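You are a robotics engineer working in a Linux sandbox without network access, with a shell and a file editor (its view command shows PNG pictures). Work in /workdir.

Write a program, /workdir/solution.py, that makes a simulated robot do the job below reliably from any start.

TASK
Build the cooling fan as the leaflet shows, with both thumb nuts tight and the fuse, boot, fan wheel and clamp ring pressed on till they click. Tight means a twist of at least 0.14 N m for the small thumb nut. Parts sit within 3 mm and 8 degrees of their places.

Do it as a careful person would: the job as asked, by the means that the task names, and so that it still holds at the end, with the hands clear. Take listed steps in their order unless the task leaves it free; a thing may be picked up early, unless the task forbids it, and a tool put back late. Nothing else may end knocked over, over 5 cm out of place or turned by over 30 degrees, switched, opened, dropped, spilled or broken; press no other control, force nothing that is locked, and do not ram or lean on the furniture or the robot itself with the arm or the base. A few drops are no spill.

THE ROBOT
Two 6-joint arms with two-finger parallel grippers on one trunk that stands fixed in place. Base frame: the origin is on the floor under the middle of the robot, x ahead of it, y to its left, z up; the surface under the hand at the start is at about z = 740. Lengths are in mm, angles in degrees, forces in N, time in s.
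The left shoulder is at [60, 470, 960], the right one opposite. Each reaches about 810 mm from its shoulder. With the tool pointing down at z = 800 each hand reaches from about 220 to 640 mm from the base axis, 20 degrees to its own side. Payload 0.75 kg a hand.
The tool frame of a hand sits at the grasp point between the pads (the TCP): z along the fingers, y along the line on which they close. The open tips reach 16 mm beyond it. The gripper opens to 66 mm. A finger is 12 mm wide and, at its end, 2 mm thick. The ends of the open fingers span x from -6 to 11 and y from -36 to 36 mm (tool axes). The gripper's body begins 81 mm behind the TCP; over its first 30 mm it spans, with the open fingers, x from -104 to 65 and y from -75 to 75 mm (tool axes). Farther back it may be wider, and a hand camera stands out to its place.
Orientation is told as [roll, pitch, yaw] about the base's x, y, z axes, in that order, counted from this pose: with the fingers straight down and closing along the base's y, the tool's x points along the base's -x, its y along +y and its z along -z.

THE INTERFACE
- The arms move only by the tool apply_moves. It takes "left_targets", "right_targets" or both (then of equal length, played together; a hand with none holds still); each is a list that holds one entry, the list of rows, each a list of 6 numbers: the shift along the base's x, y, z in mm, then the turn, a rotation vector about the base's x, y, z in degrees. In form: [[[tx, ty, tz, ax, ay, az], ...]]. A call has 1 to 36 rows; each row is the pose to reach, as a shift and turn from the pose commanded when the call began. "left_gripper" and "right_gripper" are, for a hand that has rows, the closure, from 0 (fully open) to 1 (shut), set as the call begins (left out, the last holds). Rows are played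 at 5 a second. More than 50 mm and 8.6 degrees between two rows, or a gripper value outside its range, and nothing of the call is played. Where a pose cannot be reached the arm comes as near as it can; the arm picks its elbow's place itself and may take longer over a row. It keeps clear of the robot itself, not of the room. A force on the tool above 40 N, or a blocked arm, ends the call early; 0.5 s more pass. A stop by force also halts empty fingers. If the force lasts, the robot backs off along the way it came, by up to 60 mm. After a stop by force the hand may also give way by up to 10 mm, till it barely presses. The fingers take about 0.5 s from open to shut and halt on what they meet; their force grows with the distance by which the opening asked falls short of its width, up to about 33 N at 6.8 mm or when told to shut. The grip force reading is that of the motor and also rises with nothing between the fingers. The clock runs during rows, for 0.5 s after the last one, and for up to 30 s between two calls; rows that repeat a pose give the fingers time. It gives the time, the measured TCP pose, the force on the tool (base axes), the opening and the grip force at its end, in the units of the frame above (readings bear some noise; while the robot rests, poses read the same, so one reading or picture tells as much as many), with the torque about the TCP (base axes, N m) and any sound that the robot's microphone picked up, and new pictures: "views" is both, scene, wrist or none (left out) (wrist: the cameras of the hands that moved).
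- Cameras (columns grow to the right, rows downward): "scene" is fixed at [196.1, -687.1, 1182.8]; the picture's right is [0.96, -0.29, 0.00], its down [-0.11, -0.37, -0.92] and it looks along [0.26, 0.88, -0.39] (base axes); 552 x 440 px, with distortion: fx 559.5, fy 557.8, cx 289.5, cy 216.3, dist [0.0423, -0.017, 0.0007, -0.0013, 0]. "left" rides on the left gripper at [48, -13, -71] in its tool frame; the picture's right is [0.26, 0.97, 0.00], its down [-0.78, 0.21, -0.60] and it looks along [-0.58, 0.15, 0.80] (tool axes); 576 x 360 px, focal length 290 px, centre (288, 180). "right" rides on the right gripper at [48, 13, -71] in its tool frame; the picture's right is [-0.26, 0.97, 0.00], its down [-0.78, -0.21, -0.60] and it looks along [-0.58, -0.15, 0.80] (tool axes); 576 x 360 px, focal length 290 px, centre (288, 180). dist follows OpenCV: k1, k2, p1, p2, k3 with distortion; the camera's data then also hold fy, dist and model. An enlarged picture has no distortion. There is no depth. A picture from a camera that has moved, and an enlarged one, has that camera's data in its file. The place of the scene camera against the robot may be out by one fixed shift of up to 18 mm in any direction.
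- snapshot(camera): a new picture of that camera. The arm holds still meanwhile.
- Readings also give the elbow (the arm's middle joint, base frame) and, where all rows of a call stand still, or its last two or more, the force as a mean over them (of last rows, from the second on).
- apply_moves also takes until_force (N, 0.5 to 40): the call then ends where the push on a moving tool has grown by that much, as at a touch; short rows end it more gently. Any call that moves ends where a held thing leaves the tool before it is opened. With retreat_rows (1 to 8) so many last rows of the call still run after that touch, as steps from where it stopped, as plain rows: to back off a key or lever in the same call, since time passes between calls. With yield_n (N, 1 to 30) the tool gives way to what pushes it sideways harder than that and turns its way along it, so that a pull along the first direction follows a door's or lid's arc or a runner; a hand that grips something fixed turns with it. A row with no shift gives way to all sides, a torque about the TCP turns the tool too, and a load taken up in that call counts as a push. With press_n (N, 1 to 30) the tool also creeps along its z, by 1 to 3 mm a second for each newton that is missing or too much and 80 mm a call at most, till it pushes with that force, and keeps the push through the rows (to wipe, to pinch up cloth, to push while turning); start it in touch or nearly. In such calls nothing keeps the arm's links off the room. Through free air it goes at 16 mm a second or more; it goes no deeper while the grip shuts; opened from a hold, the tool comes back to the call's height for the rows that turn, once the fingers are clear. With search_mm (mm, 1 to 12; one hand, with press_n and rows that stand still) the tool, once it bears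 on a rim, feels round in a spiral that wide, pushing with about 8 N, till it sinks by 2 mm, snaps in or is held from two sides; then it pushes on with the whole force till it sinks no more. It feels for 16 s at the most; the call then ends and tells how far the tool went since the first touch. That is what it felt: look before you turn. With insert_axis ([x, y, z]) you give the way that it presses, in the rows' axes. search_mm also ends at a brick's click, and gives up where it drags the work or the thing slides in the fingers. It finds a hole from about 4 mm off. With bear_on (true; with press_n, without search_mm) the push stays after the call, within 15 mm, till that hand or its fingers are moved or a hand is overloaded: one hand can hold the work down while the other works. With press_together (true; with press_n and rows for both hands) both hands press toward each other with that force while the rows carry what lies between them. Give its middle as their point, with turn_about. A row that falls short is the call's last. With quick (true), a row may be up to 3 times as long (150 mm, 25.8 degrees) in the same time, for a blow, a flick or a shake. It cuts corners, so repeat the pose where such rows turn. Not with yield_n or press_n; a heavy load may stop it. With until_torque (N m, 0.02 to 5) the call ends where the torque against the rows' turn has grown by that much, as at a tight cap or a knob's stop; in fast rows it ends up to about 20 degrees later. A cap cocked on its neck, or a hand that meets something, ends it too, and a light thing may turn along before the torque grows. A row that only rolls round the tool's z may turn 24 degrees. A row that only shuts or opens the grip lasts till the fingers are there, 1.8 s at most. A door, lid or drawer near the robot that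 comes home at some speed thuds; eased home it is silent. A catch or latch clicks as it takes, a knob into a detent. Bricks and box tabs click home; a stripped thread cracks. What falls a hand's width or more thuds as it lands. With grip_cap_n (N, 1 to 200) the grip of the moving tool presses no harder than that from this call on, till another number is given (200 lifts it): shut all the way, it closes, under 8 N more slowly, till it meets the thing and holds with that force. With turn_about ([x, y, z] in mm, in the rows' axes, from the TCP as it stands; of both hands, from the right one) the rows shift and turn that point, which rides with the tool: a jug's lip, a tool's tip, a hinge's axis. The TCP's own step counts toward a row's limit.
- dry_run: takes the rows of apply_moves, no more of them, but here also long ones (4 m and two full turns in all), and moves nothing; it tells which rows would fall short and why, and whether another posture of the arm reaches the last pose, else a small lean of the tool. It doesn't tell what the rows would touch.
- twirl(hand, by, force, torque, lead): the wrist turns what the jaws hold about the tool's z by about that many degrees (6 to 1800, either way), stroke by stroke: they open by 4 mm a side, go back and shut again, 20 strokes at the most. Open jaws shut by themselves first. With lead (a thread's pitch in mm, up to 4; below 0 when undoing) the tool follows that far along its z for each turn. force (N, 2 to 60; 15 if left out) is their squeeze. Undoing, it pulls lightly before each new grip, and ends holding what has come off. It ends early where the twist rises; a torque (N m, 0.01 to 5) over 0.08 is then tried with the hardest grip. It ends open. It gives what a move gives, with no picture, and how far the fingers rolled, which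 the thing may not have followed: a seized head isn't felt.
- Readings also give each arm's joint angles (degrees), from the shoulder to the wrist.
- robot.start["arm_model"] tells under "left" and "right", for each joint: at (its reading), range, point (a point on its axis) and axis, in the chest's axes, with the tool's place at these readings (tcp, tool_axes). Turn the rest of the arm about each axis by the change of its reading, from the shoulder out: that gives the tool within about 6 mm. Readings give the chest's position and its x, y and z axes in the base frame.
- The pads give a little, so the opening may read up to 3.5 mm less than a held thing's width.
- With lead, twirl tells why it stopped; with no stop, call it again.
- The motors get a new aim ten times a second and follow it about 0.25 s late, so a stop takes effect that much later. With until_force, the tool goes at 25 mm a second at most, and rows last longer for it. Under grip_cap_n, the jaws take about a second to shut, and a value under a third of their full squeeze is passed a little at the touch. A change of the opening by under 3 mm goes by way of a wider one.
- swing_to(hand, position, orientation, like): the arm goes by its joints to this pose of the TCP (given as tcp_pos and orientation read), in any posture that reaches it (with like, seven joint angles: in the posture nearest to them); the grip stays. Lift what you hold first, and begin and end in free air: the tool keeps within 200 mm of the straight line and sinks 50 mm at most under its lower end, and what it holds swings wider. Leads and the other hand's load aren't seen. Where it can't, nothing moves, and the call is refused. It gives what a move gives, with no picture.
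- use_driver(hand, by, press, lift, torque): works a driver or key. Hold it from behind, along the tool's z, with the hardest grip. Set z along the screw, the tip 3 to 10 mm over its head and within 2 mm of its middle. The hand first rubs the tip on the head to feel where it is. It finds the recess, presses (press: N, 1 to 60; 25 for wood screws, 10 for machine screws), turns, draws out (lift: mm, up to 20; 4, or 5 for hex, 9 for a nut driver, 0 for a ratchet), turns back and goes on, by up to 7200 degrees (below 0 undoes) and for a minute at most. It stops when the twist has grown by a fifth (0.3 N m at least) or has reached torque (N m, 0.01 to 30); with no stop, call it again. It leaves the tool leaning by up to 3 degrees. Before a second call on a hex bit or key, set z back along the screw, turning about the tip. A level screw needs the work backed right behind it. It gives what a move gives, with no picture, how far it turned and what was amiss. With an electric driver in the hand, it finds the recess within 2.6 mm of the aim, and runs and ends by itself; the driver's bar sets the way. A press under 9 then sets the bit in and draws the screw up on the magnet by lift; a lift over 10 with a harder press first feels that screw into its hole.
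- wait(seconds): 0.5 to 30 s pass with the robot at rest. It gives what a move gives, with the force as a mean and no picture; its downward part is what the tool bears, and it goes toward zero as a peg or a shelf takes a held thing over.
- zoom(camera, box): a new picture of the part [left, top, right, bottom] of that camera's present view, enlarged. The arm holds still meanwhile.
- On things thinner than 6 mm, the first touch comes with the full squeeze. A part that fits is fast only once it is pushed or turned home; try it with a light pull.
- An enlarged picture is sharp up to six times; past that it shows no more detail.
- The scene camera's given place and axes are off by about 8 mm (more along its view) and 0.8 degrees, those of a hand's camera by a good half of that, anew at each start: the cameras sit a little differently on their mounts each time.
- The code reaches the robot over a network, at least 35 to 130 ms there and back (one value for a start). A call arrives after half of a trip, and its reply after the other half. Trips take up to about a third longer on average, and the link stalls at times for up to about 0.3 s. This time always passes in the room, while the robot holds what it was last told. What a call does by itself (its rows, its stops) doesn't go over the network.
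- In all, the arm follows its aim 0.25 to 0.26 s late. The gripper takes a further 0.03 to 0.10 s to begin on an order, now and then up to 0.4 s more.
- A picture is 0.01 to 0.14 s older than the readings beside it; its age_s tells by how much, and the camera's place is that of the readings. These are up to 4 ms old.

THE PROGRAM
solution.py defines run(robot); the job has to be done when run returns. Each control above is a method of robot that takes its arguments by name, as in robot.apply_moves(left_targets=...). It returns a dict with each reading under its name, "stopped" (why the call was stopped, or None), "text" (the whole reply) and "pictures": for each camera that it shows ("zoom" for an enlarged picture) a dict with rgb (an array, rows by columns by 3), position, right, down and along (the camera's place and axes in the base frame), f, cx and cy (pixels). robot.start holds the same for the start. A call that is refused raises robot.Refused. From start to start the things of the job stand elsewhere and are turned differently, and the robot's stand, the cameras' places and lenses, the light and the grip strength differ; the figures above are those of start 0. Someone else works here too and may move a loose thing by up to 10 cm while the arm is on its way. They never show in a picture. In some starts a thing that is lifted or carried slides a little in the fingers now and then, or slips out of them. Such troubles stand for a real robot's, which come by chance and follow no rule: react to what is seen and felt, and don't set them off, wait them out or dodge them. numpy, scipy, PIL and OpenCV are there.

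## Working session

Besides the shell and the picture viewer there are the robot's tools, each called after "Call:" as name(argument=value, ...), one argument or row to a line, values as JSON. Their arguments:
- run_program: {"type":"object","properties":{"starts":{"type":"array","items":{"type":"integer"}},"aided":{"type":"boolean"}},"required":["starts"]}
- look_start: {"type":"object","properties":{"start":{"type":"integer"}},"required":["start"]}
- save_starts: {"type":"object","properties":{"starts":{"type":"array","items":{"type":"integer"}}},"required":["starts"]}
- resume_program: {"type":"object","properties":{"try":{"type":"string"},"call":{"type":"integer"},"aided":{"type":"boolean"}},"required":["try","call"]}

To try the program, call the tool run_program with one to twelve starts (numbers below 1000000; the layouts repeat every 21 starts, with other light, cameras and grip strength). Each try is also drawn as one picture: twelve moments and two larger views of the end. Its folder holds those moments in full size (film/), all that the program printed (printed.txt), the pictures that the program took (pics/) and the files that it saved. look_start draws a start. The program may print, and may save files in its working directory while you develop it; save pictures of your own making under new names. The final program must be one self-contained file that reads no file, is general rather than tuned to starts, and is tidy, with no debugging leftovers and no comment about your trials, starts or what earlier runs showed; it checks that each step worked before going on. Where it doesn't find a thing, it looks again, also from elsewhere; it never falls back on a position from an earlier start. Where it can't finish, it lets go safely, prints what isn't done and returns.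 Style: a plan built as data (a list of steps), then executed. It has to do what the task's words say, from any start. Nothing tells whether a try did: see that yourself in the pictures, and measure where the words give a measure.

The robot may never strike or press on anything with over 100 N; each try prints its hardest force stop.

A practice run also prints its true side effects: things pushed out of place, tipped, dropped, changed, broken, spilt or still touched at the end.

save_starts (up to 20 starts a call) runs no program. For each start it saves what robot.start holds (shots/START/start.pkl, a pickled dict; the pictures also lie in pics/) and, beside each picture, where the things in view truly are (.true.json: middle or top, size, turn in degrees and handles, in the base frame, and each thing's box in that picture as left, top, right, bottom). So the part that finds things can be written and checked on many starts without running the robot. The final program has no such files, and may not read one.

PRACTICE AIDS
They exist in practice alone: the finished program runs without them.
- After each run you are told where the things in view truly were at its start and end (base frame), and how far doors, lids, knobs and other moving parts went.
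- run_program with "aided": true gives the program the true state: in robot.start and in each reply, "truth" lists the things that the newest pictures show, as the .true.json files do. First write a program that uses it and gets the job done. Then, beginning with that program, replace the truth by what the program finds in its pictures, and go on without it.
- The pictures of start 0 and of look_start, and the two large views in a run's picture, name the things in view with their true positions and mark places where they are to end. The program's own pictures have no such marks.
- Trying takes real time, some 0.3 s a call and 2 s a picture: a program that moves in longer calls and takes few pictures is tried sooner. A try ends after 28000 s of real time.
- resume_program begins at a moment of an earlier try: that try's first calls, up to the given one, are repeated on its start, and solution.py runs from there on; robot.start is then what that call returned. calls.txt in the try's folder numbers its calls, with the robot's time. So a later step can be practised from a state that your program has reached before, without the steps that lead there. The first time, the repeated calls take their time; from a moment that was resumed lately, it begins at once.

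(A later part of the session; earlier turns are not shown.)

```bash
cd /workdir; sed -n 90,205p src/30_parts.py; sed -n 76,348p src/70_find.py
```

```text
    return Shape(tube(15, 10.4, 26.8, "iron", rounding=(0.8, 0.8)), marking((0, 0), 8.9, 26.8),
                 tube(2.4, 0, 82, "steel", rounding=(0.6, 0.6)))


def nut():
    return Shape(tube(11, 9, 19.1, "brass", bore=2.8, rounding=(1.5, 1.5), step=0.8), marking((0, 0), 10.1, 19.1),
                 tube(6.5, 0, 10, "brass", bore=2.9, mouth=(1.2, 0), rounding=(0.5, 0), step=0.8))


def sleeve(radius, height, colour, bore):
    return Shape(tube(radius, 0, height, colour, bore=bore, mouth=(1, 1), rounding=(0.6, 0.6), step=0.6))


def cap(colour):
    slot = [(1.2 * x, 2.8 * y, 0) for x, y in ((-1, -1), (1, -1), (1, 1), (-1, 1))]
    return Shape(block((-5.5, 5.5), (-5.5, 5.5), (0, 17), colour, 1, step=0.6),
                 Piece(np.vstack([line(slot[i - 1], slot[i], -UP, (0.01, 0.01, -1), step=0.6) for i in range(4)])))


@dataclass
class Pinch:
    """A place where the fingers can take a part, coming from one of some azimuths.

    The pads may be set off from that place along the tool's axes. A roll of 90 makes them close along the part's axis.
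    """
    point: tuple
    width: float
    azimuths: tuple = (0,)
    cost: float = 0.0
    offset: tuple = (0, 0, 0)
    roll: float = 0.0


@dataclass(eq=False)
class Kind:
    """A kind of part. It looks the same in so many spins about its axis, can lie at these tilts and be propped up at others.

    The crown is the height at which the fingertips can press it down, and their opening for that.
    """
    name: str
    shape: Shape
    spins: int
    tilts: tuple
    pinches: list
    crown: tuple
    reversible: bool = False
    leans: tuple = ()
    slotted: bool = False
    weight: float = 0.0

    def flips(self):
        return [np.eye(4), shift(2 * self.shape.middle[2] * UP) @ turn(0, 180, 0)][:1 + self.reversible]

    def twins(self):
        return np.array([flip @ turn(0, 0, 360 * k / self.spins) for flip in self.flips for k in range(self.spins)])

    def twin(self, pose, like):
        """Of the poses in which the part looks the same, the one that is turned most like another."""
        pose = min((pose @ flip for flip in self.flips), key=lambda twin: angle_between(twin[:3, 2], like[:3, 2]))
        between = pose[:3, :3].T @ like[:3, :3]
        spin = heading((between[0, 0] + between[1, 1], between[1, 0] - between[0, 1]))
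        return pose @ turn(0, 0, spin if self.spins == ROUND else spin - wrap(spin, 360 / self.spins))

    def lying(self, spot, yaw, tilt):
        """The pose of the part as it rests on a spot."""
        pose = turn(0, 0, yaw) @ turn(0, tilt, 0) @ shift(-self.shape.middle)
        return shift(spot - UP * apply(pose, self.shape.cloud)[:, 2].min()) @ pose

    def laid_flat(self, pose, floor):
        """The nearest pose in which the part rests on a level floor."""
        twins = [*self.twins, *(self.twins @ turn(0, 0, 90) if self.slotted else ())]
        ups = [pose[:3, :3] @ (turn(0, tilt, 0) @ twin)[2, :3] for tilt in self.tilts for twin in twins]
        middle = shift(apply(pose, self.shape.middle))
        pose = middle @ swing(max(ups, key=lambda up: up[2]), UP) @ inv(middle) @ pose
        return shift(0, 0, floor - apply(pose, self.shape.cloud)[:, 2].min()) @ pose


def ground(points, margin=0.0):
    """The height of the board or the table under some points."""
    x, y = points[..., 0], points[..., 1]
    return np.where((x > BOARD_X[0] - margin) & (x < BOARD_X[1] + margin) & (abs(y) < BOARD_Y[1] + margin), 0.0, TABLE)


def boss_pinches(height, boss, bar):
    """A bracket is taken across its boss; lying on its side, by the boss's ends or by the rim that stands over the bar."""
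    return [*[Pinch((0, 0, height), 18.8, {90 - skew, 90 + skew}, skew / 15) for skew in (0, 10, 20)],
            Pinch((0, 0, np.mean(boss)), np.ptp(boss), (0, 180), 3.0, (0, 0, -1), 90),
            Pinch((0, 0, bar + 4.8), 18.8, (0,), 6.0, (-1.5, 0, 0))]


ROUND = 24
CAP_PINCHES = [Pinch((0, 0, 11.5), 11, (0, 90)), Pinch((0, 0, 14), 11, (0, 90), 1.5, (-2.5, 0, 0)),
               Pinch((0, 0, 11.5), 14.8, (45, 135), 18.0), Pinch((0, 0, 14), 14.8, (45, 135), 19.5, (-2.5, 0, 0)),
               *[Pinch((0, 0, height), 11, (0, 90), 3.0, (-1.5, 0, -2.5)) for height in (5, 12)],
               Pinch((0, 0, 8.5), 17, (0, 180), 4.0, (0, 0, -1), 90)]
GROMMET = Kind("grommet", sleeve(8, 10, "black", 2.8), ROUND, (0, 90), [Pinch((0, 0, 6.5), 16)], (10, 9.5), True, (45,))
COLLAR = Kind("collar", sleeve(6.4, 8, "white", 2.8), ROUND, (0, 90), [Pinch((0, 0, 5.7), 12.8)], (8, 8.5), True, (45,))
RING = Kind("clamp ring", sleeve(9.8, 9, "gloss", 5.9), ROUND, (0, 90), [Pinch((0, 0, z), 19.6) for z in (6.2, 2.8)], (9, 15),
            True, (45,))
SILVER = Kind("silver bracket", bracket("steel", 12, (0, 8), (0, 10.5), 3.1), 2, (0, 90, 180),
              boss_pinches(6.7, (0, 10.5), 8), (10.5, 13))
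GOLD = Kind("gold bracket", bracket("gold", 18, (10, 18), (10, 21), 0), 2, (0, 90, 180),
            boss_pinches(16, (10, 21), 18), (21, 12))
FUSE = Kind("fuse", cap("red"), 2, (0, 90, 180), CAP_PINCHES, (17, 2), slotted=True)
BOOT = Kind("boot", cap("blue"), 2, (0, 90, 180), CAP_PINCHES, (17, 2), slotted=True)
WHEEL = Kind("fan wheel", wheel(), 5, (0,),
             [Pinch((0, 0, 28.5), 20, range(0, 72, 12)), Pinch((0, 0, 37.5), 12, range(0, 72, 12), 1.5)], (41, 2), leans=(18,))
STATOR = Kind("stator", stator(), 1, (-11,), [Pinch((26, 0, 21.3), 38, (0, 180)), Pinch((26, 0, 22.6), 38, (0, 180), 0.4)],
              (16, 35), leans=(5, 24), weight=2.8)
ROTOR = Kind("rotor", rotor(), ROUND, (0, 90), [Pinch((0, 0, height), 4.8, offset=(0, 0, 2)) for height in (40, 70)], (26.8, 14),
             weight=1.0)
NUT = Kind("thumb nut", nut(), ROUND, (0, 64, 90, 180), [Pinch((0, 0, 14.8), 22), Pinch((0, 0, 12.5), 22, cost=1.5)], (19.1, 11))
KIT = {GROMMET: 2, SILVER: 1, STATOR: 1, ROTOR: 1, COLLAR: 1, GOLD: 1, NUT: 2, FUSE: 1, BOOT: 1, WHEEL: 1, RING: 1}

# Shares of a part's edges that have to be found.
SEEN, CLEARLY_SEEN = 0.42, 0.6


def get_ready(world, _):
    for arm in world.arms:
        arm.swing_to(home(arm))
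    find_kit(world)
    for arm in world.arms:
        calibrate(world, arm)
    return True


def bench_cells(world, step, height=7.0):
    """Points over the ground, all over the stretch of bench where parts may lie, and which are in the open."""
    x, y = np.meshgrid(np.arange(-370, 160, step), np.arange(-470, 471, step), indexing="ij")
    cells = np.dstack([x, y, x * 0.0])
    cells[..., 2] = world.floor(cells.reshape(-1, 3)).reshape(x.shape) + height
    return cells, (apply(inv(world.robot_base), cells)[..., 0] > 215) & (LEAFLET.distance(cells) > 6)


def outlooks(world, wanted, count, distance):
    """Arms and tool poses from which some points are seen best, each from as many sides as can be."""
    spacing, cloud = max(np.ptp(wanted, axis=0)) / 9 + 20, world.obstacles()[::10]
    foci = np.unique((wanted / spacing).round() * spacing * (1, 1, 0), axis=0)
    posts = [(arm, facing(arm, focus, swerve, slope, distance)) for arm in world.arms for focus in foci
             for swerve, slope in ((0, 72), (0, 56), (0, 40), (-40, 50), (40, 50))]
    posts = [(arm, tool) for arm, tool in posts if joint_margin(joints := arm.joints_for(tool)) > 10
             and trunk_gap(arm, joints) > 30 and room_at(arm, joints, FULL_WIDTH, cloud) > 19]
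    if not posts:
        return outlooks(world, wanted, count, distance + 40) if distance < 500 else []
    views = [arm.view_from(tool, FULL_WIDTH) for arm, tool in posts]
    sharpness = np.array([view.shows(wanted, [(world.fan, np.eye(4))]) * view.holds(view.project(wanted), 12)
                          * np.minimum(1.1 * distance / np.linalg.norm(wanted - view.eye, axis=1), 1) ** 2 for view in views])
    need, chosen = np.ones(len(wanted)), []
    for _ in range(count):
        chosen.append(int(np.argmax(sharpness @ need)))
        need *= 1 - 0.7 * sharpness[chosen[-1]]
        sharpness *= [[0.6 if norm(view.eye - views[chosen[-1]].eye) < 90 else 1] for view in views]
    return sorted((posts[index] for index in chosen), key=lambda post: (post[0].side, post[0].side * post[1][1, 3]))


def overlook(world, wanted, count, distance):
    pictures = []
    for arm, tool in outlooks(world, wanted, count, distance):
        travel(world, arm, arm.joints_for(tool), FULL_WIDTH)
        world.pause()
        pictures.append(arm.mosaic(world.look((arm, None, 0))[0]))
    return pictures


def clutter_at(picture, points):
    """How much the edges around some points run in all directions, as they do on a part and not along the board."""
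    shrink = 2 ** round(np.log2(picture.focal / 400))
    ways = picture.edge_field(shrink)[..., :2]
    strength = np.linalg.norm(ways, axis=2, keepdims=True)
    around = cv2.GaussianBlur(np.dstack([ways, strength]) * strength, (0, 0), 5)
    around = cv2.remap(around, (picture.project(points) / shrink).astype(np.float32), None, cv2.INTER_LINEAR)
    return around[..., 2] - np.hypot(around[..., 0], around[..., 1])


def tints_at(picture, points, around):
    """The brightness, redness and blueness at some points, set against the table as the ground around them tells it."""
    tints, grounds = (np.log(picture.colours(each) + 8) @ [[0, 1, 0], [1, -1, -1], [0, 0, 1]] for each in (points, around))
    return tints - np.median(grounds - np.outer(ground(around) == 0, TINTS["green"][:3]), 0)


def likeness(tints, colour, on_top=True):
    """How well tints suit a colour. Faces to the side are darker and mirror the ground."""
    *usual, spread = TINTS[colour]
    shade, spreads = ((0, 0, 0), (spread, 0.15, 0.14)) if on_top else ((-0.65, -0.1, -0.02), (0.6, 0.36, 0.2))
    return np.exp(-0.5 * np.linalg.norm((tints - usual - shade) / (spreads + np.abs(usual) * (0, 0.35, 0.3)), axis=-1) ** 4)


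def likely_spots(world, shape, pictures):
    """Places on the bench where the pictures show something unknown in the colours of a part, the likeliest first."""
    height = min(np.ptp(shape.cloud[:, 2]) / 2 + 3, 20)
    cells, in_open = bench_cells(world, 4, height)
    colours, amounts = np.unique(shape.colours, return_counts=True)
    points, known = cells.reshape(-1, 3), [(BASE, world.base), (LEAFLET, np.eye(4)), *world.solids()]
    sums, count = 0, 1e-6
    for picture in pictures:
        seen = picture.shows(points, known)
        if seen.any():
            tints = tints_at(picture, points, points[seen]).reshape(cells.shape)
            layers = [np.log(clutter_at(picture, cells) + 0.002), *[likeness(tints, colour) for colour in colours]]
            sums, count = sums + np.dstack(layers) * seen.reshape(*in_open.shape, 1), count + seen.reshape(*in_open.shape, 1)
    taken = np.vstack([LEAFLET.cloud, *[part.cloud for part in world.parts if not part.fitted]])
    in_open &= (count[..., 0] >= 1) & (cKDTree(taken[:, :2]).query(cells[..., :2], distance_upper_bound=9)[0] > 5)
    means = sums / count
    clutter = np.clip(np.exp(means[..., :1]) - 0.04, 0, 0.15) * in_open[..., None]
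    odds = np.atleast_3d(cv2.GaussianBlur(clutter * (means[..., 1:] + 0.02), (0, 0), 0.4 + shape.radius / 12))
    odds = (odds ** (amounts ** 0.5 / np.sum(amounts ** 0.5))).prod(2) * in_open
    while odds.max() > 0:
        spot = points[odds.argmax()]
        odds[np.linalg.norm((cells - spot)[..., :2], axis=2) < 10 + shape.radius / 3] = 0
        yield spot - height * UP


def colour_match(shape, pose, picture, screens):
    """How well the colours where a part would be suit the part. They count for less on a large part, which its edges tell."""
    around = apply(pose, shape.middle) + np.vstack([spokes(9, 2) * (shape.radius + more) for more in (6, 14, 25, 40, 90)])
    around[:, 2] = ground(around) + 0.5
    around = around[picture.shows(around, screens) & (around[:, 0] < BOARD_X[1])]
    points, normals = apply(pose, shape.skin[:, :3]), shape.skin[:, 3:] @ pose[:3, :3].T
    shows = (unit(picture.eye - points) * normals).sum(1) > 0.3
    shows[shows] = picture.shows((points + normals)[shows], [*screens, (shape, pose)])
    if len(around) < 5 or shows.sum() < 5:
        return 0.3
    tints, colours, tops = tints_at(picture, points[shows], around), shape.colours[shows], normals[shows, 2] > 0.5
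    groups = [likeness(tints[(colours == colour) & (tops == top)], colour, top) for colour, top in set(zip(colours, tops))]
    match = np.average([np.log(0.04 + np.percentile(group, 65)) for group in groups], weights=[len(group) ** 0.5 for group in groups])
    return min(1.0, 1.25 * np.exp(match)) ** (0.4 if shape.radius > 50 else 1)


def views_of(point, radius, pictures, screens):
    """The pictures that show the space around a point, the best first."""
    around = point + np.vstack([spokes(1, 1) * radius * 0.7 + 3 * UP, UP])
    worth = np.array([picture.shows(around, screens).mean() ** 3 * picture.scale(point) for picture in pictures])
    return [pictures[index] for index in np.argsort(-worth) if worth[index] > 0.25 * worth.max()]


def verified(shape, pose, floor, first, pictures, screens):
    """Find from further pictures how far off a part seen in a first one is, and how well it fits there."""
    middle = apply(pose, shape.middle)
    pixel, height = first.project(middle), floor + middle[2] - apply(pose, shape.cloud)[:, 2].min()
    poses = [shift(first.on_level(pixel, height + z) - middle) @ pose for z in (-12, -6, 0, 6, 12)]
    others = views_of(apply(poses[2], shape.middle), shape.radius, [each for each in pictures if each is not first], screens)[:3]
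    views, starts = [first, *others], poses[2:3]
    if others:
        across = max(others, key=lambda view: angle_between(view.eye - middle, first.eye - middle))
        starts = [start for _, start in slide(shape, poses, across, 1, 1.2, screens)[:2]]
    fit = best_fit(refine(shape, start, views, sureness(4, 10), 2.5, screens) for start in starts)
    singles = [refine(shape, fit.pose, [view], sureness(1, 0.5), 1, screens) for view in views]
    scores = np.array([single.score * colour_match(shape, single.pose, view, screens) for single, view in zip(singles, views)])
    weights = np.array([(single.share * view.scale(middle)) ** 2 + 1e-6 for single, view in zip(singles, views)])
    weights[scores.argmin()] *= 0.3 if len(views) > 2 else 1
    return replace(fit, score=np.average(scores, weights=weights) * min(1, 0.5 + 0.35 * sum(single.share ** 2 for single in singles)))


def rocked(shape, pose, picture, screens):
    """Fit a roughly placed part to one picture, tipping it this way and that while that helps."""
    prior = sureness((5, 5, 0.5), 12, picture.camera)
    fit = refine(shape, pose, [picture], prior, 3, screens, stride=2)
    while 0.3 < fit.score < 0.66:
        middle = shift(apply(fit.pose, shape.middle))
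        tipped = best_fit(refine(shape, middle @ turn(x, y, 0) @ inv(middle) @ fit.pose, [picture], prior, 3, screens, stride=2)
                          for x, y in ((15, 0), (-15, 0), (0, 15), (0, -15)))
        if tipped.score < fit.score + 0.02:
            break
        fit = tipped
    return fit


def can_lie(world, part, but):
    """Whether a part would rest on something, without being inside anything."""
    gaps = np.min([part.cloud[:, 2] - TABLE, *[shape.distance(apply(inv(pose), part.cloud)) for shape, pose in world.screens(but)]], 0)
    others = [(LEAFLET, shift(-4, 0, 0)), *world.solids(but)]
    inside = np.mean([shape.distance(apply(inv(pose), part.cloud)) < 2 for shape, pose in others], 1)
    return bool(-6 < gaps.min() < 8 and np.mean(gaps < -0.5) < 0.4 and inside.max() < 0.45)


def fit_near(world, kind, spot, pictures, but=None):
    """The best fit of a kind of part that lies in any way around a spot."""
    shape, screens, fits = kind.shape, [(LEAFLET, np.eye(4)), *world.screens(but)], []
    for picture in views_of(spot, shape.radius, pictures, screens)[:2]:
        rough = []
        for tilt in (*kind.tilts, *kind.leans):
            yaws = np.arange(0, 360 if tilt % 180 else 360 / kind.spins, np.clip(300 / shape.radius, 6, 22.5))
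            slid = slide(shape, [kind.lying(spot, yaw, tilt) for yaw in yaws], picture, 0.5 * shape.radius + 6,
                         np.clip(shape.radius / 24, 0.9, 2), stride=2, screened=False)
            rough += sorted(((match * colour_match(shape, pose, picture, screens), pose) for match, pose in slid[:4]),
                            key=lambda entry: -entry[0])[:1 + (shape.radius > 30)]
        for match, pose in rough:
            if match > max(0.25, 0.65 * max(entry[0] for entry in rough)):
                fit = rocked(shape, pose, picture, screens)
                if fit.score * colour_match(shape, fit.pose, picture, screens) > 0.35:
                    fit = verified(shape, fit.pose, spot[2], picture, pictures, screens)
                    fits += [fit] * can_lie(world, Part(kind, fit.pose), but)
        if best_fit(fits).score > CLEARLY_SEEN:
            break
    return best_fit(fits)


def fit_afresh(world, part, pictures):
    return fit_near(world, part.kind, np.r_[part.middle[:2], np.median(world.floor(part.cloud))], pictures, part)


def missing(world):
    return [kind for kind, count in KIT.items() for _ in range(count - sum(part.kind is kind for part in world.parts))]


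def confirm(world, part):
    """Look from nearby and from two sides at what may be a part, and note it if it is one."""
    pictures = []
    for arm, tool in outlooks(world, part.cloud[::len(part.cloud) // 30], 2, 220 + part.shape.radius):
        travel(world, arm, arm.joints_for(tool), FULL_WIDTH)
        pictures += world.look((arm, part.cloud, 32))
    fit = fit_afresh(world, part, pictures)
    if fit.score > SEEN + 0.04:
        world.parts.append(Part(part.kind, fit.pose))


def find_parts(world, pictures, wanted):
    """Look for the missing parts in some pictures, the striking ones first and the wanted kind with more persistence."""
    for alike in ((WHEEL,), (STATOR,), (GOLD,), (NUT,), (FUSE,), (BOOT,), (GROMMET, RING), (SILVER,), (ROTOR,), (COLLAR,)):
        suspects, spots = [], likely_spots(world, alike[0].shape, pictures)
        for rank in range(60):
            is_urgent = wanted in alike and all(part.fitted for part in world.parts if part.kind is wanted)
            if set(alike).isdisjoint(missing(world)) or rank > 20 and not is_urgent or (spot := next(spots, None)) is None:
                break
            fit, kind = max(((fit_near(world, kind, spot, pictures), kind) for kind in alike), key=lambda entry: entry[0].score)
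            score = fit.score - 0.06 * (spot[2] > 10) - rank / 1000
            if score > CLEARLY_SEEN and kind in missing(world):
                world.parts.append(Part(kind, fit.pose))
            elif score > SEEN - 0.06:
                suspects.append((score, Part(kind, fit.pose)))
        for _, suspect in sorted(suspects, key=lambda entry: -entry[0])[:5]:
            if suspect.kind in missing(world) and can_lie(world, suspect, None):
                confirm(world, suspect)


def refit(world, part, pictures, reach, prior):
    """Fit a part to pictures, starting from what is known of it; the first picture is searched that far."""
    screens = world.screens(part)

    def fitted(pose, slop):
        fit = refine(part.shape, pose, pictures, prior.information, slop, screens, prior.pose, size_doubt=0.015)
        return replace(fit, score=fit.score * min(0.3 + 2 * fit.share, 1))

    slid = slide(part.shape, [prior.pose], pictures[0], reach, 0.7, screens)
    return best_fit([fitted(prior.pose, 1.0), *[fitted(pose, slop) for _, pose in slid for slop in (1.0, 2.5)]])


def is_doubtful(fit):
    return fit.score < CLEARLY_SEEN or abs(fit.grown) > 0.035


def fit_over(world, part, pictures, seat, height):
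    """Fit a part that is on its seat or hangs up to some height over it."""
    return best_fit(refit(world, part, pictures, 3, Fit(shift(0, 0, z) @ seat, information=sureness((0.8, 0.8, 4), 2.5)))
                    for z in np.arange(0, height + 4, 4))


def forget_moved(world, pictures):
    """Drop the loose parts that some pictures show not to be where they were."""
    for part in [part for part in world.resting() if not part.fitted]:
        views = views_of(part.middle, part.shape.radius, pictures, world.screens(part))[:3]
        fits = [refit(world, part, [view], 5, Fit(part.pose, information=sureness(3, 3))) for view in views if view.scale(part.middle) > 1.7]
        if any(fit.share > 0.8 for fit in fits) and best_fit(fits).score < SEEN:
            world.lose(part)


def search(world, step):
    """Look for the part of a step: around where it was last seen, then all over the bench and from nearer by."""
    kind, seat = step.kind, world.base @ step.seat
    cells, in_open = bench_cells(world, 30)
    cells, wanting = cells[in_open], missing(world).count(kind)
    rounds = [(cells[(abs(cells[:, 1]) < 390) & (cells[:, 0] > -300)], 8, 360), (cells, 12, 280)]
    if kind in world.last_seen:
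        rounds.insert(0, (cells[np.argsort(np.linalg.norm((cells - world.last_seen[kind])[:, :2], axis=1))[:50]], 3, 290))
    for wanted, count, distance in rounds:
        pictures = overlook(world, wanted, count, distance)
        forget_moved(world, pictures)
        views = views_of(apply(seat, kind.shape.middle), kind.shape.radius, pictures, world.screens())[:3]
        if kind in world.last_seen and norm((world.last_seen[kind] - seat[:3, 3])[:2]) < 25 and views:
            fit = fit_over(world, Part(kind, seat), views, seat, step.gates[0])
            if fit.score > SEEN + 0.08:
                world.parts.append(Part(kind, fit.pose))
        find_parts(world, pictures, kind)
        if missing(world).count(kind) < wanting:
            return
    raise Trouble(f"the {kind.name} is nowhere to be seen", 4)
```

```bash
cd /workdir; cat dev/harness.py | head -150; grep -n -i "grasp\|grip" runs/039_start16/log.txt | head -60 | cut -c1-200
```

```text
# ======== dev harness ========
import pickle,os,time,glob,traceback
np.set_printoptions(precision=2,suppress=True,linewidth=200)
_LOG=open('log.txt','w'); _S=dict(n=0,n0=0,clock=0,img=0,t0=time.time(),world=None,truth=[],step=0,last=None)
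def log(*a): print('[%d %.0f %.0f]'%(_S['n']+_S['n0'],_S['clock'],time.time()-_S['t0']),*a,file=_LOG,flush=True)
class Abort(BaseException): pass
class Proxy:
    def __init__(s,r): s._r=r; s.start=r.start; s.Refused=r.Refused
    def __getattr__(s,k):
        f=getattr(s._r,k)
        def g(**kw):
            if os.path.exists('/tmp/abort') or os.path.exists('abort'): raise Abort()
            _S['n']+=1; t=time.time(); r=f(**kw); _S['clock']=r.get('clock',_S['clock']); kk='pic' if k in('zoom','snapshot') else 'sim'; _S[kk]=_S.get(kk,0)+time.time()-t
            if r.get('truth'): _S['truth']=r['truth']
            if k not in('zoom','snapshot'):
                extra=[l for l in r['text'].split('\n') if not l.startswith(('clock','left_','right_','chest','left joints','right joints','stops so far'))]
                if extra: log('   TEXT',k,extra)
            return r
        return g
def overlay(pic,items):
    im=(255*(pic.rgb/255.)**.7).astype(np.uint8)
    for sh,pose,col,scr in items:
        for p in trace(sh,pose,pic,scr).pixels: cv2.circle(im,(int(p[0]*16),int(p[1]*16)),12,col,-1,cv2.LINE_AA,4)
    if im.shape[1]>576:
        c=np.clip(pic.project(items[0][1][:3,3]),(288,180),pic.size-(288,180)).astype(int); im=im[c[1]-180:c[1]+180,c[0]-288:c[0]+288]
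    return im
def keep(tag,ims):
    os.makedirs('o',exist_ok=True); _S['img']+=1
    cv2.imwrite('o/%03d_%s.jpg'%(_S['img'],tag.replace(' ','_')),np.hstack(ims)[...,::-1],[1,90]); return 'o%03d'%_S['img']
def wrapf(owner,name):
    def deco(w):
        f=owner[name] if isinstance(owner,dict) else getattr(owner,name)
        g=lambda *a,**k: w(f,*a,**k)
        owner.__setitem__(name,g) if isinstance(owner,dict) else setattr(owner,name,g)
    return deco
def ps(T): return '%s tilt %.0f %s yaw %.1f'%(T[:3,3].round(1),tilt_of(T),np.degrees(T[:2,2]).round(1),heading(T[:3,0]))
def slim(p):
    q=copy.copy(p); q.smooth=None; q.fields={}; q.screens=[]; d=dict(q.__dict__); d['rgb']=cv2.imencode('.jpg',p.rgb,[1,98,cv2.IMWRITE_JPEG_SAMPLING_FACTOR,cv2.IMWRITE_JPEG_SAMPLING_FACTOR_444])[1]; return d
G=globals()
def near_truth(part,pose):
    w=_S['world']; F=[t for t in _S['truth'] if NAMES.get(t['name']) is part.kind]
    if not F or 'kit' not in _S: return ''
    mid=apply(pose,part.shape.middle); t=min(F,key=lambda t:norm(apply(_S['kit'],t['centre'])-mid))
    return 'TRUE d%s T%d Y%d z%s'%((mid-apply(_S['kit'],t['centre'])).round(),t['tilt'],t['yaw'],np.array(t['foot_top_z'])-752)
def flush_fit():
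    if _S['last']:
        world,part,pictures,b,r,st=_S['last']; _S['last']=None; scr=[(world.bench,np.eye(4))]+world.solids(part)
        o=keep(part.kind.name,[overlay(p,[(part.shape,r.pose,(255,0,255),scr),(BASE,world.base,(0,255,255),world.solids())]) for p in pictures])
        pickle.dump(dict(pics=[slim(p) for p in pictures],before=b,after=r.pose,state=st,kind=part.kind.name,part=world.parts.index(part) if part in world.parts else None),open('o/%s.pkl'%o[1:],'wb'))
        log(' refit',o,part.kind.name,'sc %.2f sh %.2f gr %.1f'%(r.score,r.share,100*r.grown),ps(r.pose),'moved',difference(part.kind.twin(r.pose,b),b).round(1),near_truth(part,r.pose))
@wrapf(G,'refit')
def _(f,world,part,pictures,reach,prior):
    b=part.pose; r=f(world,part,pictures,reach,prior); L=_S['last']
    if L and (L[1] is not part or L[2][0] is not pictures[0]): flush_fit(); L=None
    if not L or r.score>L[4].score: _S['last']=(world,part,pictures,b,r,L[5] if L else copy.deepcopy(state_of(world)))
    return r
@wrapf(Arm,'call')
def _(f,arm,*a,**k): flush_fit(); return f(arm,*a,**k)
@wrapf(World,'take_bearings')
def _(f,world,arm,pictures,*a):
    b=arm.pose; r=f(world,arm,pictures,*a); log('  bearings',arm.name,r and '%.2f'%r.score,difference(arm.pose,b)); return r
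@wrapf(World,'track_base')
def _(f,world,*a):
    b=world.base; f(world,*a)
    if norm(difference(world.base,b))>1.5: log('BASE MOVED',world.base[:2,3].round(1),'%.1f'%heading(world.base[:3,0]))
@wrapf(World,'lose')
def _(f,world,part): flush_fit(); log('LOST',part.kind.name,part.middle.round()); f(world,part)
@wrapf(Arm,'edge_toward')
def _(f,arm,goal,point,weights,touching=False,push=0):
    f(arm,goal,point,weights,touching,push); P=arm.pose@point; log('    edge',P[:3,3].round(1),difference(P,goal)[3:].round(1),'p%.0f F'%push,arm.force.round().astype(int),arm.width)
_REC=open('rec.pkl','wb')
@wrapf(Arm,'follow')
def _(f,arm,path,width=None,touching=False,strain=0.0,**k):
    b=dict(n=_S['n'],arm=arm.name,q0=arm.joints,o0=arm.ordered,path=np.array(path),touching=touching,strain=strain,part=arm.part and arm.part.kind.name)
    f(arm,path,width,touching,strain,**k); pickle.dump(dict(b,q1=arm.joints,o1=arm.ordered,w=arm.width,F=arm.force,T=arm.torque),_REC); _REC.flush()
    if k.get('quick') and width==0: log('   stroke w',arm.width,'T',arm.torque,'F',arm.force.round(),(arm.pose@PADS)[:3,3].round(1))
@wrapf(G,'wiggle')
def _(f,arm,push):
    f(arm,push); log('    wiggle',(arm.pose@arm.held)[:3,3].round(1),'p%.0f F'%push,arm.force.round().astype(int),arm.width)
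@wrapf(Arm,'glide')
def _(f,arm,goal,*a,**k):
    f(arm,goal,*a,**k); log('    glide',goal[:3,3].round(1),'miss',difference(arm.pose,goal).round(1),'F',arm.force.round())
@wrapf(Arm,'grip')
def _(f,arm,width,*a,**k):
    b=arm.pose; f(arm,width,*a,**k); log('  grip %.1f ->'%width,arm.width,arm.reply[arm.name+'_grasp_force'],'moved',difference(arm.pose,b).round(1))
@wrapf(G,'travel')
def _(f,world,arm,goal,*a,**k):
    r=f(world,arm,goal,*a,**k); log('  travel',arm.name,goal.round(),r); return r
@wrapf(G,'plan_move')
def _(f,world,part,*a,**k):
    flush_fit(); t=time.time(); m=f(world,part,*a,**k)
    if not m: log('PLAN NONE',part.kind.name,ps(part.pose)); pickle.dump(state_of(world),open('noway%d.pkl'%_S['n'],'wb')); return m
    p,q=m.start@m.hold.pose,m.end@m.hold.pose
    log('PLAN',part.kind.name,part.middle.round(),'T%.0f'%tilt_of(part.pose),m.arm.name,m.hold.pinch.point,'az %d lean %d'%(heading(p[:3,2]),180-tilt_of(p)),'->',m.end[:3,3].round(),'T%.0f'%tilt_of(m.end),'az %d lean %d'%(heading(q[:3,2]),180-tilt_of(q)),m.arm.joints_for(q).round(),m.let_go,'%.1fs'%(time.time()-t)); return m
@wrapf(G,'find_parts')
def _(f,world,pictures,*a):
    flush_fit(); b=list(world.parts); st=copy.deepcopy(state_of(world)); f(world,pictures,*a)
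    pickle.dump(dict(state=st,pics=[dict(slim(p),scr=[s[1] for s in p.screens]) for p in pictures]),open('survey%d.pkl'%_S['n'],'wb'))
    log('FOUND','; '.join('%s %s T%.0f'%(p.kind.name,p.middle.round(),tilt_of(p.pose)) for p in world.parts if p not in b),'MISSING',[k.name for k in missing(world)])
@wrapf(G,'confirm')
def _(f,world,part):
    n=len(world.parts); f(world,part); log('CONFIRM',part.kind.name,part.middle.round(),len(world.parts)>n,_S.get('af'))
@wrapf(G,'fit_afresh')
def _(f,world,part,pictures):
    r=f(world,part,pictures); _S['af']='%.2f'%r.score; return r
@wrapf(G,'read_slot')
def _(f,part,pose,picture,screens):
    r=f(part,pose,picture,screens); flush_fit(); log(' slot',part.slot_seen,rotvec(r).round()); return r
for _n in ('check_seat','inspect','measure_load','bed_down'):
    def _w(f,*a,_n=_n,**k):
        try: r=f(*a,**k)
        finally: flush_fit()
        if r is not True and r is not np.True_: log(' '+_n,'->',r)
        return r
    wrapf(G,_n)(_w)
@wrapf(G,'plan_tamp')
def _(f,*a):
    arm,p=f(*a); log('TAMP',arm.name,'az %d lean %d'%(heading(p[:3,2]),180-tilt_of(p))); return arm,p
def nut_yaws(world):
    r=world.robot.snapshot(camera='scene'); log('NUTS',[(round(t['centre'][1]),t['yaw'],t['foot_top_z'][0]) for t in r.get('truth') or [] if NAMES.get(t['name']) is NUT])
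@wrapf(G,'plan_strokes')
def _(f,*a):
    arm,p=f(*a); log('STROKES',arm.name,len(p),'az %d..%d lean %d'%(heading(p[0][:3,2]),heading(p[-1][:3,2]),180-tilt_of(p[0]))); return arm,p
@wrapf(G,'recover')
def _(f,world):
    import sys; flush_fit(); e=sys.exc_info()[1]; log('TROUBLE',repr(e),[x.name for x in traceback.extract_tb(e.__traceback__) if x.name not in('_','<lambda>','_w')] if e else '')
    _S['troubles']=_S.get('troubles',0)+1
    if _S['troubles']>MAX_TROUBLES: raise Abort()
    f(world)
MAX_TROUBLES=14; STOP_AT=99
def state_of(w):
    return dict(base=w.robot_base,fan=w.base,parts=[(p.kind.name,{k:v for k,v in p.__dict__.items() if k!='kind'}) for p in w.parts],last_seen={k.name:v for k,v in w.last_seen.items()},kit=_S.get('kit'),
      arms=[({k:v for k,v in a.__dict__.items() if k not in('robot','other','part','lens','reply','pinch')},w.parts.index(a.part) if a.part in w.parts else None,a.part.kind.pinches.index(a.pinch) if a.part else None) for a in w.arms])
def set_state(w,st):
    K={k.name:k for k in KIT}
    w.assembly=list(BASE.pieces); w.place_base(st['fan']); w.robot_base=st['base']; w.parts=[Part(K[n],**{k:v for k,v in d.items() if k in Part.__dataclass_fields__}) for n,d in st['parts']]; w.last_seen={K[k]:v for k,v in st['last_seen'].items()}
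    for p in w.parts:
        if p.is_landmark: w.build_in(p,min((s.seat for s in PLAN if s.kind is p.kind),key=lambda s:norm(apply(w.base@s,p.shape.middle)-p.middle)))
    for a,(d,i,j) in zip(w.arms,st['arms']):
        a.__dict__.update(d); a.part=None if i is None else w.parts[i]; a.pinch=a.part and a.part.kind.pinches[j]
def ckey(r): return '/workdir/ckpt/%s_%s_%s.pkl'%(r['clock'],'_'.join(map(str,r['left_tcp_pos'])),'_'.join(map(str,r['right_tcp_pos'])))
def checkpoint(w,tag):
    w.pause(); os.makedirs('/workdir/ckpt',exist_ok=True); pickle.dump((state_of(w),tag,_S['n']+_S['n0']),open(ckey(w.arms[0].reply),'wb')); log(' CHECKPOINT',tag)
def restore(w):
    v=lambda f:np.array(os.path.basename(f)[:-4].split('_'),float)
    f=min(glob.glob('/workdir/ckpt/*.pkl'),key=lambda f:(max(norm(v(f)-v(ckey(w.robot.start))),.6),-os.path.getmtime(f)))
    st,tag,_S['n0']=pickle.load(open(f,'rb')); set_state(w,st); log('RESTORED',tag,'off by %.1f'%norm(v(f)-v(ckey(w.robot.start))))
    if st['kit'] is not None: _S['kit']=st['kit']
    return tag
45:[139 122 124]   grip 0.0 -> 15.6 5.3 moved [-0.7 -0.6 -1.   0.1 -0.  -0.2]
46:[140 123 125]   grip 0.0 -> 14.9 19.7 moved [ 0.1  0.  -0.   0.1 -0.   0. ]
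79:[177 155 152]   grip 21.9 -> 21.8 0.0 moved [ 1.1 -2.2  0.1 -0.2 -0.   0. ]
100:[197 177 165]   grip 0.0 -> 15.6 4.8 moved [-0.2 -0.7  0.  -0.3  0.2  0.3]
101:[198 179 166]   grip 0.0 -> 14.9 20.4 moved [ 0.1 -0.1 -0.   0.1 -0.1 -0.3]
135:[236 212 195]   grip 21.9 -> 22.1 0.0 moved [ 0.1 -0.2  0.   0.   0.  -0. ]
154:[253 229 205]   grip 0.0 -> 18.0 6.3 moved [-0.9  0.6 -1.   0.3  0.3 -0.3]
155:[254 231 206]   grip 0.0 -> 17.5 19.9 moved [ 0.  0.  0.  0. -0. -0.]
189:[292 267 238]   grip 24.3 -> 24.5 0.0 moved [ 0.8 -0.5 -0.2 -0.2 -0.2  0.2]
208:[306 282 248] TROUBLE Trouble('the boot lies otherwise than it seemed') ['carry_out', 'action', 'arrange_bench', 'move_aside', 'pick', 'grasp', 'look']
209:[308 285 249]   grip 31.2 -> 31.2 0.0 moved [-0.1  0.2 -0.1  0.1  0.  -0. ]
227:[323 303 259]   grip 0.0 -> 15.1 6.0 moved [-0.8 -1.4  0.5 -0.4  0.3 -0.3]
228:[324 304 260]   grip 0.0 -> 14.6 17.0 moved [ 0.6  0.1 -0.6 -0.  -0.2  0.4]
240:[339 324 274]   grip 21.6 -> 21.6 0.1 moved [-0.6 -0.6 -0.2  0.   0.  -0. ]
397:[730 565 512]   grip 0.0 -> 37.9 5.7 moved [-0.1  0.1 -1.2  0.   0.   0.4]
398:[731 565 513]   grip 0.0 -> 37.9 20.0 moved [-0.   0.  -0.1 -0.   0.   0.1]
500:[845 686 667]   grip 44.9 -> 44.9 0.1 moved [ 1.   0.3 -0.3 -0.  -0.  -0.2]
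588:[1017 830 821]   grip 0.0 -> 37.9 6.0 moved [-1.   2.3  0.1  0.6  0.6  0.1]
589:[1018 831 822]   grip 0.0 -> 37.9 19.8 moved [ 0.   0.  -0.1  0.  -0.   0. ]
603:[1034 848 840]   grip 44.9 -> 44.9 0.1 moved [-1.8 -0.8 -1.2 -0.1  0.2 -0.1]
619:[1051 866 854]   grip 0.0 -> 37.9 5.4 moved [ 0.3  0.3 -0.1  0.1 -0.  -0. ]
620:[1052 867 855]   grip 0.0 -> 37.7 19.5 moved [ 0.  0. -0.  0.  0.  0.]
664:[1100 914 910]   grip 44.9 -> 44.9 0.2 moved [-0.1  0.4 -0.1  0.1  0.1  0. ]
683:[1118 932 925]   grip 0.0 -> 4.3 7.4 moved [-0.1 -0.7 -0.7  0.   0.1 -0. ]
684:[1119 933 929]   grip 0.0 -> 4.1 20.0 moved [ 0.1 -0.1 -0.1  0.   0.   0.1]
700:[1137 956 946]   grip 11.3 -> 11.3 0.0 moved [-0.1 -0.7 -0.6 -0.  -0.2  0. ]
714:[1152 970 955]   grip 0.0 -> 4.8 5.7 moved [-1.6 -0.4 -2.2  0.2  0.2  0. ]
715:[1153 970 955]   grip 0.0 -> 4.8 5.9 moved [-0.  -0.1 -0.1 -0.1  0.   0. ]
730:[1170 992 972]   grip 11.3 -> 11.3 0.0 moved [ 0.9 -3.  -5.4 -0.7 -0.1 -0.1]
775:[1230 1041 1009]   grip 0.0 -> 4.6 6.7 moved [ 1.1 -0.6 -1.  -0.1  0.  -0.2]
776:[1231 1042 1010]   grip 0.0 -> 4.1 20.2 moved [-0.   0.2  0.2  0.   0.   0.1]
815:[1277 1110 1066]   grip 11.3 -> 11.3 0.0 moved [-0.5  0.6 -0.6 -0.2 -0.1  0.2]
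834:[1295 1133 1083]   grip 0.0 -> 12.0 7.1 moved [-0.5 -1.2 -0.4 -0.3  0.2 -0.2]
835:[1296 1134 1083]   grip 0.0 -> 11.8 19.3 moved [ 0.3  0.7  0.1  0.2 -0.1 -0.2]
871:[1336 1171 1133]   grip 18.8 -> 18.7 0.0 moved [ 0.4  0.7 -0.5  0.1 -0.1 -0. ]
889:[1353 1190 1145]   grip 0.0 -> 18.0 5.8 moved [ 0.2 -1.5  0.3 -0.4  0.1  0.4]
890:[1354 1191 1146]   grip 0.0 -> 17.5 19.3 moved [ 0.1 -0.1  0.  -0.1 -0.   0. ]
933:[1417 1243 1187]   grip 0.0 -> 18.5 5.1 moved [-0.2  0.3 -0.1  0.2 -0.2  0.2]
934:[1418 1244 1188]   grip 0.0 -> 18.0 18.4 moved [-0.4 -0.8  0.7 -0.2  0.1 -0. ]
970:[1458 1285 1244]   grip 25.0 -> 25.0 0.0 moved [ 0.1  0.3 -0.2  0.1 -0.1  0.1]
992:[1479 1310 1259]   grip 0.0 -> 21.6 5.3 moved [-0.1 -1.   2.  -0.1  0.1  0.2]
993:[1480 1311 1260]   grip 0.0 -> 20.9 19.1 moved [ 0.9  0.4  0.1  0.1 -0.2  0. ]
1018:[1508 1338 1293]   grip 27.9 -> 27.8 0.1 moved [-0.2 -0.1 -0.1 -0.1  0.   0.1]
1103:[1634 1631 1646]   grip 0.0 -> 21.6 5.5 moved [ 0.5  0.7  1.7 -0.1 -0.1  0.5]
1104:[1635 1632 1646]   grip 0.0 -> 21.1 19.7 moved [0.1 0.5 0.  0.1 0.1 0. ]
1130:[1665 1664 1678]   grip 28.1 -> 28.1 0.2 moved [-0.3 -0.4 -4.7  0.1  0.1 -0.1]
1276:[1903 2046 2214]   grip 0.0 -> 10.6 9.7 moved [-1.  -0.2 -1.7 -0.1  0.   0.1]
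1277:[1904 2047 2216]   grip 0.0 -> 10.3 18.2 moved [-0.  -0.  -0.   0.1  0.1  0.2]
1314:[1945 2097 2294]   grip 17.3 -> 17.3 0.1 moved [-0.2  0.8 -3.9 -0.1  0.4 -0. ]
1337:[1965 2117 2311]   grip 0.0 -> 10.8 9.0 moved [-0.  -0.  -0.2  0.1  0.  -0. ]
1338:[1966 2118 2315]   grip 0.0 -> 10.6 17.7 moved [ 0.1 -0.  -0.  -0.  -0.  -0. ]
1357:[1987 2150 2347]   grip 17.6 -> 17.5 0.0 moved [-1.   1.  -4.5  0.5  0.3  0.1]
1374:[2002 2167 2359]   grip 0.0 -> 10.6 9.5 moved [ 1.5 -1.   0.1 -0.1 -0.2  0.2]
1375:[2003 2168 2360]   grip 0.0 -> 10.3 18.3 moved [ 0.5  0.2  0.2  0.1 -0.3 -0. ]
1409:[2040 2206 2432]   grip 17.3 -> 17.3 0.0 moved [-0.4  0.9 -4.8  0.2  0.4  0.1]
1427:[2057 2224 2447]   grip 0.0 -> 19.4 4.2 moved [ 0.2 -0.2 -0.1  0.1  0.  -0. ]
1428:[2058 2225 2449]   grip 0.0 -> 18.7 19.5 moved [ 0.1  0.1 -0.   0.   0.   0. ]
1444:[2077 2251 2476]   grip 25.7 -> 25.9 0.4 moved [-1.  -0.5 -1.8 -0.3 -0.2  0.4]
1460:[2094 2272 2494]   grip 0.0 -> 19.2 5.1 moved [ 0.1 -0.  -0.1 -0.1  0.3 -0.1]
1461:[2095 2273 2495]   grip 0.0 -> 18.7 20.2 moved [ 1.   0.1  0.6 -0.  -0.1  0.4]
```

```bash
cd /workdir; sed -n 150,200p dev/harness.py | cut -c1-260; grep -n "^71[3-9]\|^72[0-3]" runs/039_start16/calls.txt | cut -c1-250; cat lg.sh
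```

```text
    return tag
def logged(step,i):
    def action(world,s):
        if i: checkpoint(world,i)
        r=step.action(world,s)
        if step.action is tighten: nut_yaws(world)
        return r
    return replace(step,action=action)
def dev_world(robot):
    robot=Proxy(robot)
    if robot.start['clock']>0: robot.start['pictures']=pickle.load(open('/workdir/shots/0/start.pkl','rb'))['pictures']
    w=_S['world']=World(robot)
    if robot.start['clock']>0: return w,restore(w)
    if any(t['name']=='fan bracket' for t in robot.start.get('truth') or []): _S['kit']=inv(true_kit(robot.start['truth']))
    return w,0
def dev_steps(): return PLAN
@wrapf(G,'plan_drag')
def _(f,world):
    r=f(world); log('DRAG over %.0f'%overreach(world,world.base),r[0] and r[0].name,r[1].round(),'base',world.base[:2,3].round(1),'%.1f'%heading(world.base[:3,0])); return r
def run(robot):
    w,first=dev_world(robot)
    try:
        for i,step in list(enumerate(dev_steps()))[first:STOP_AT]:
            log('STEP',i,step.task); t=carry_out(w,logged(step,i))
            if t: log('GIVING UP',t); print('giving up',step.task,t); break
        else: log('BUILT'); print('built')
        withdraw(w)
    except Abort: print('aborted at',step.task)
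    except Exception: log(traceback.format_exc()); raise
    finally: log('END sim %.0f pic %.0f cpu %.0f'%(_S.get('sim',0),_S.get('pic',0),time.process_time()))
713:713 545.8 s wait
714:714 545.9 s snapshot
715:715 546.0 s zoom
716:716 547.8 s apply_moves
717:717 548.9 s wait
718:718 549.0 s snapshot
719:719 549.1 s zoom
720:720 554.4 s wait
721:721 556.5 s apply_moves
722:722 557.6 s wait
723:723 557.7 s snapshot
#!/bin/sh
# lg.sh RUN_startS [FROM TO]: without range the main events, with it all lines of these calls
f=/workdir/runs/$1/log.txt
if [ -z "$2" ]; then grep -E '^\[[0-9 ]+\] (TROUBLE|LOST|BASE|GIVING|BUILT|END|TAMP|NUTS|DRAG|PLAN NONE|STEP|STROKES|FOUND|CONFIRM)|TEXT' $f | grep -v "\['stops so far[^']*'\]" | sed -E "s/STEP ([0-9]+) .*/S\1/; s/FOUND.*MISSING/MISSING/; s/'carry_out', 'action', //; s/ +TEXT apply_moves//; s/^\[([0-9]+) [0-9]+ [0-9]+\]/\1/; s/TROUBLE (Trouble|Stopped)//" | cut -c1-150 | head -${N:-60} | tr '\n' '|'; echo
else awk -v a=$2 -v b=$3 '{n=substr($1,2)+0; if(n>=a&&n<=b)print}' $f | grep -v -E "stops so far[^']*'\]|${X:-bearings}" | sed -E 's/^\[([0-9]+) [0-9]+ [0-9]+\]/\1/; s/ +/ /g; s/\[ /[/g; s/\. /  /g; s/ +/ /g' | cut -c1-200 | head -${N:-90}; fi
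```

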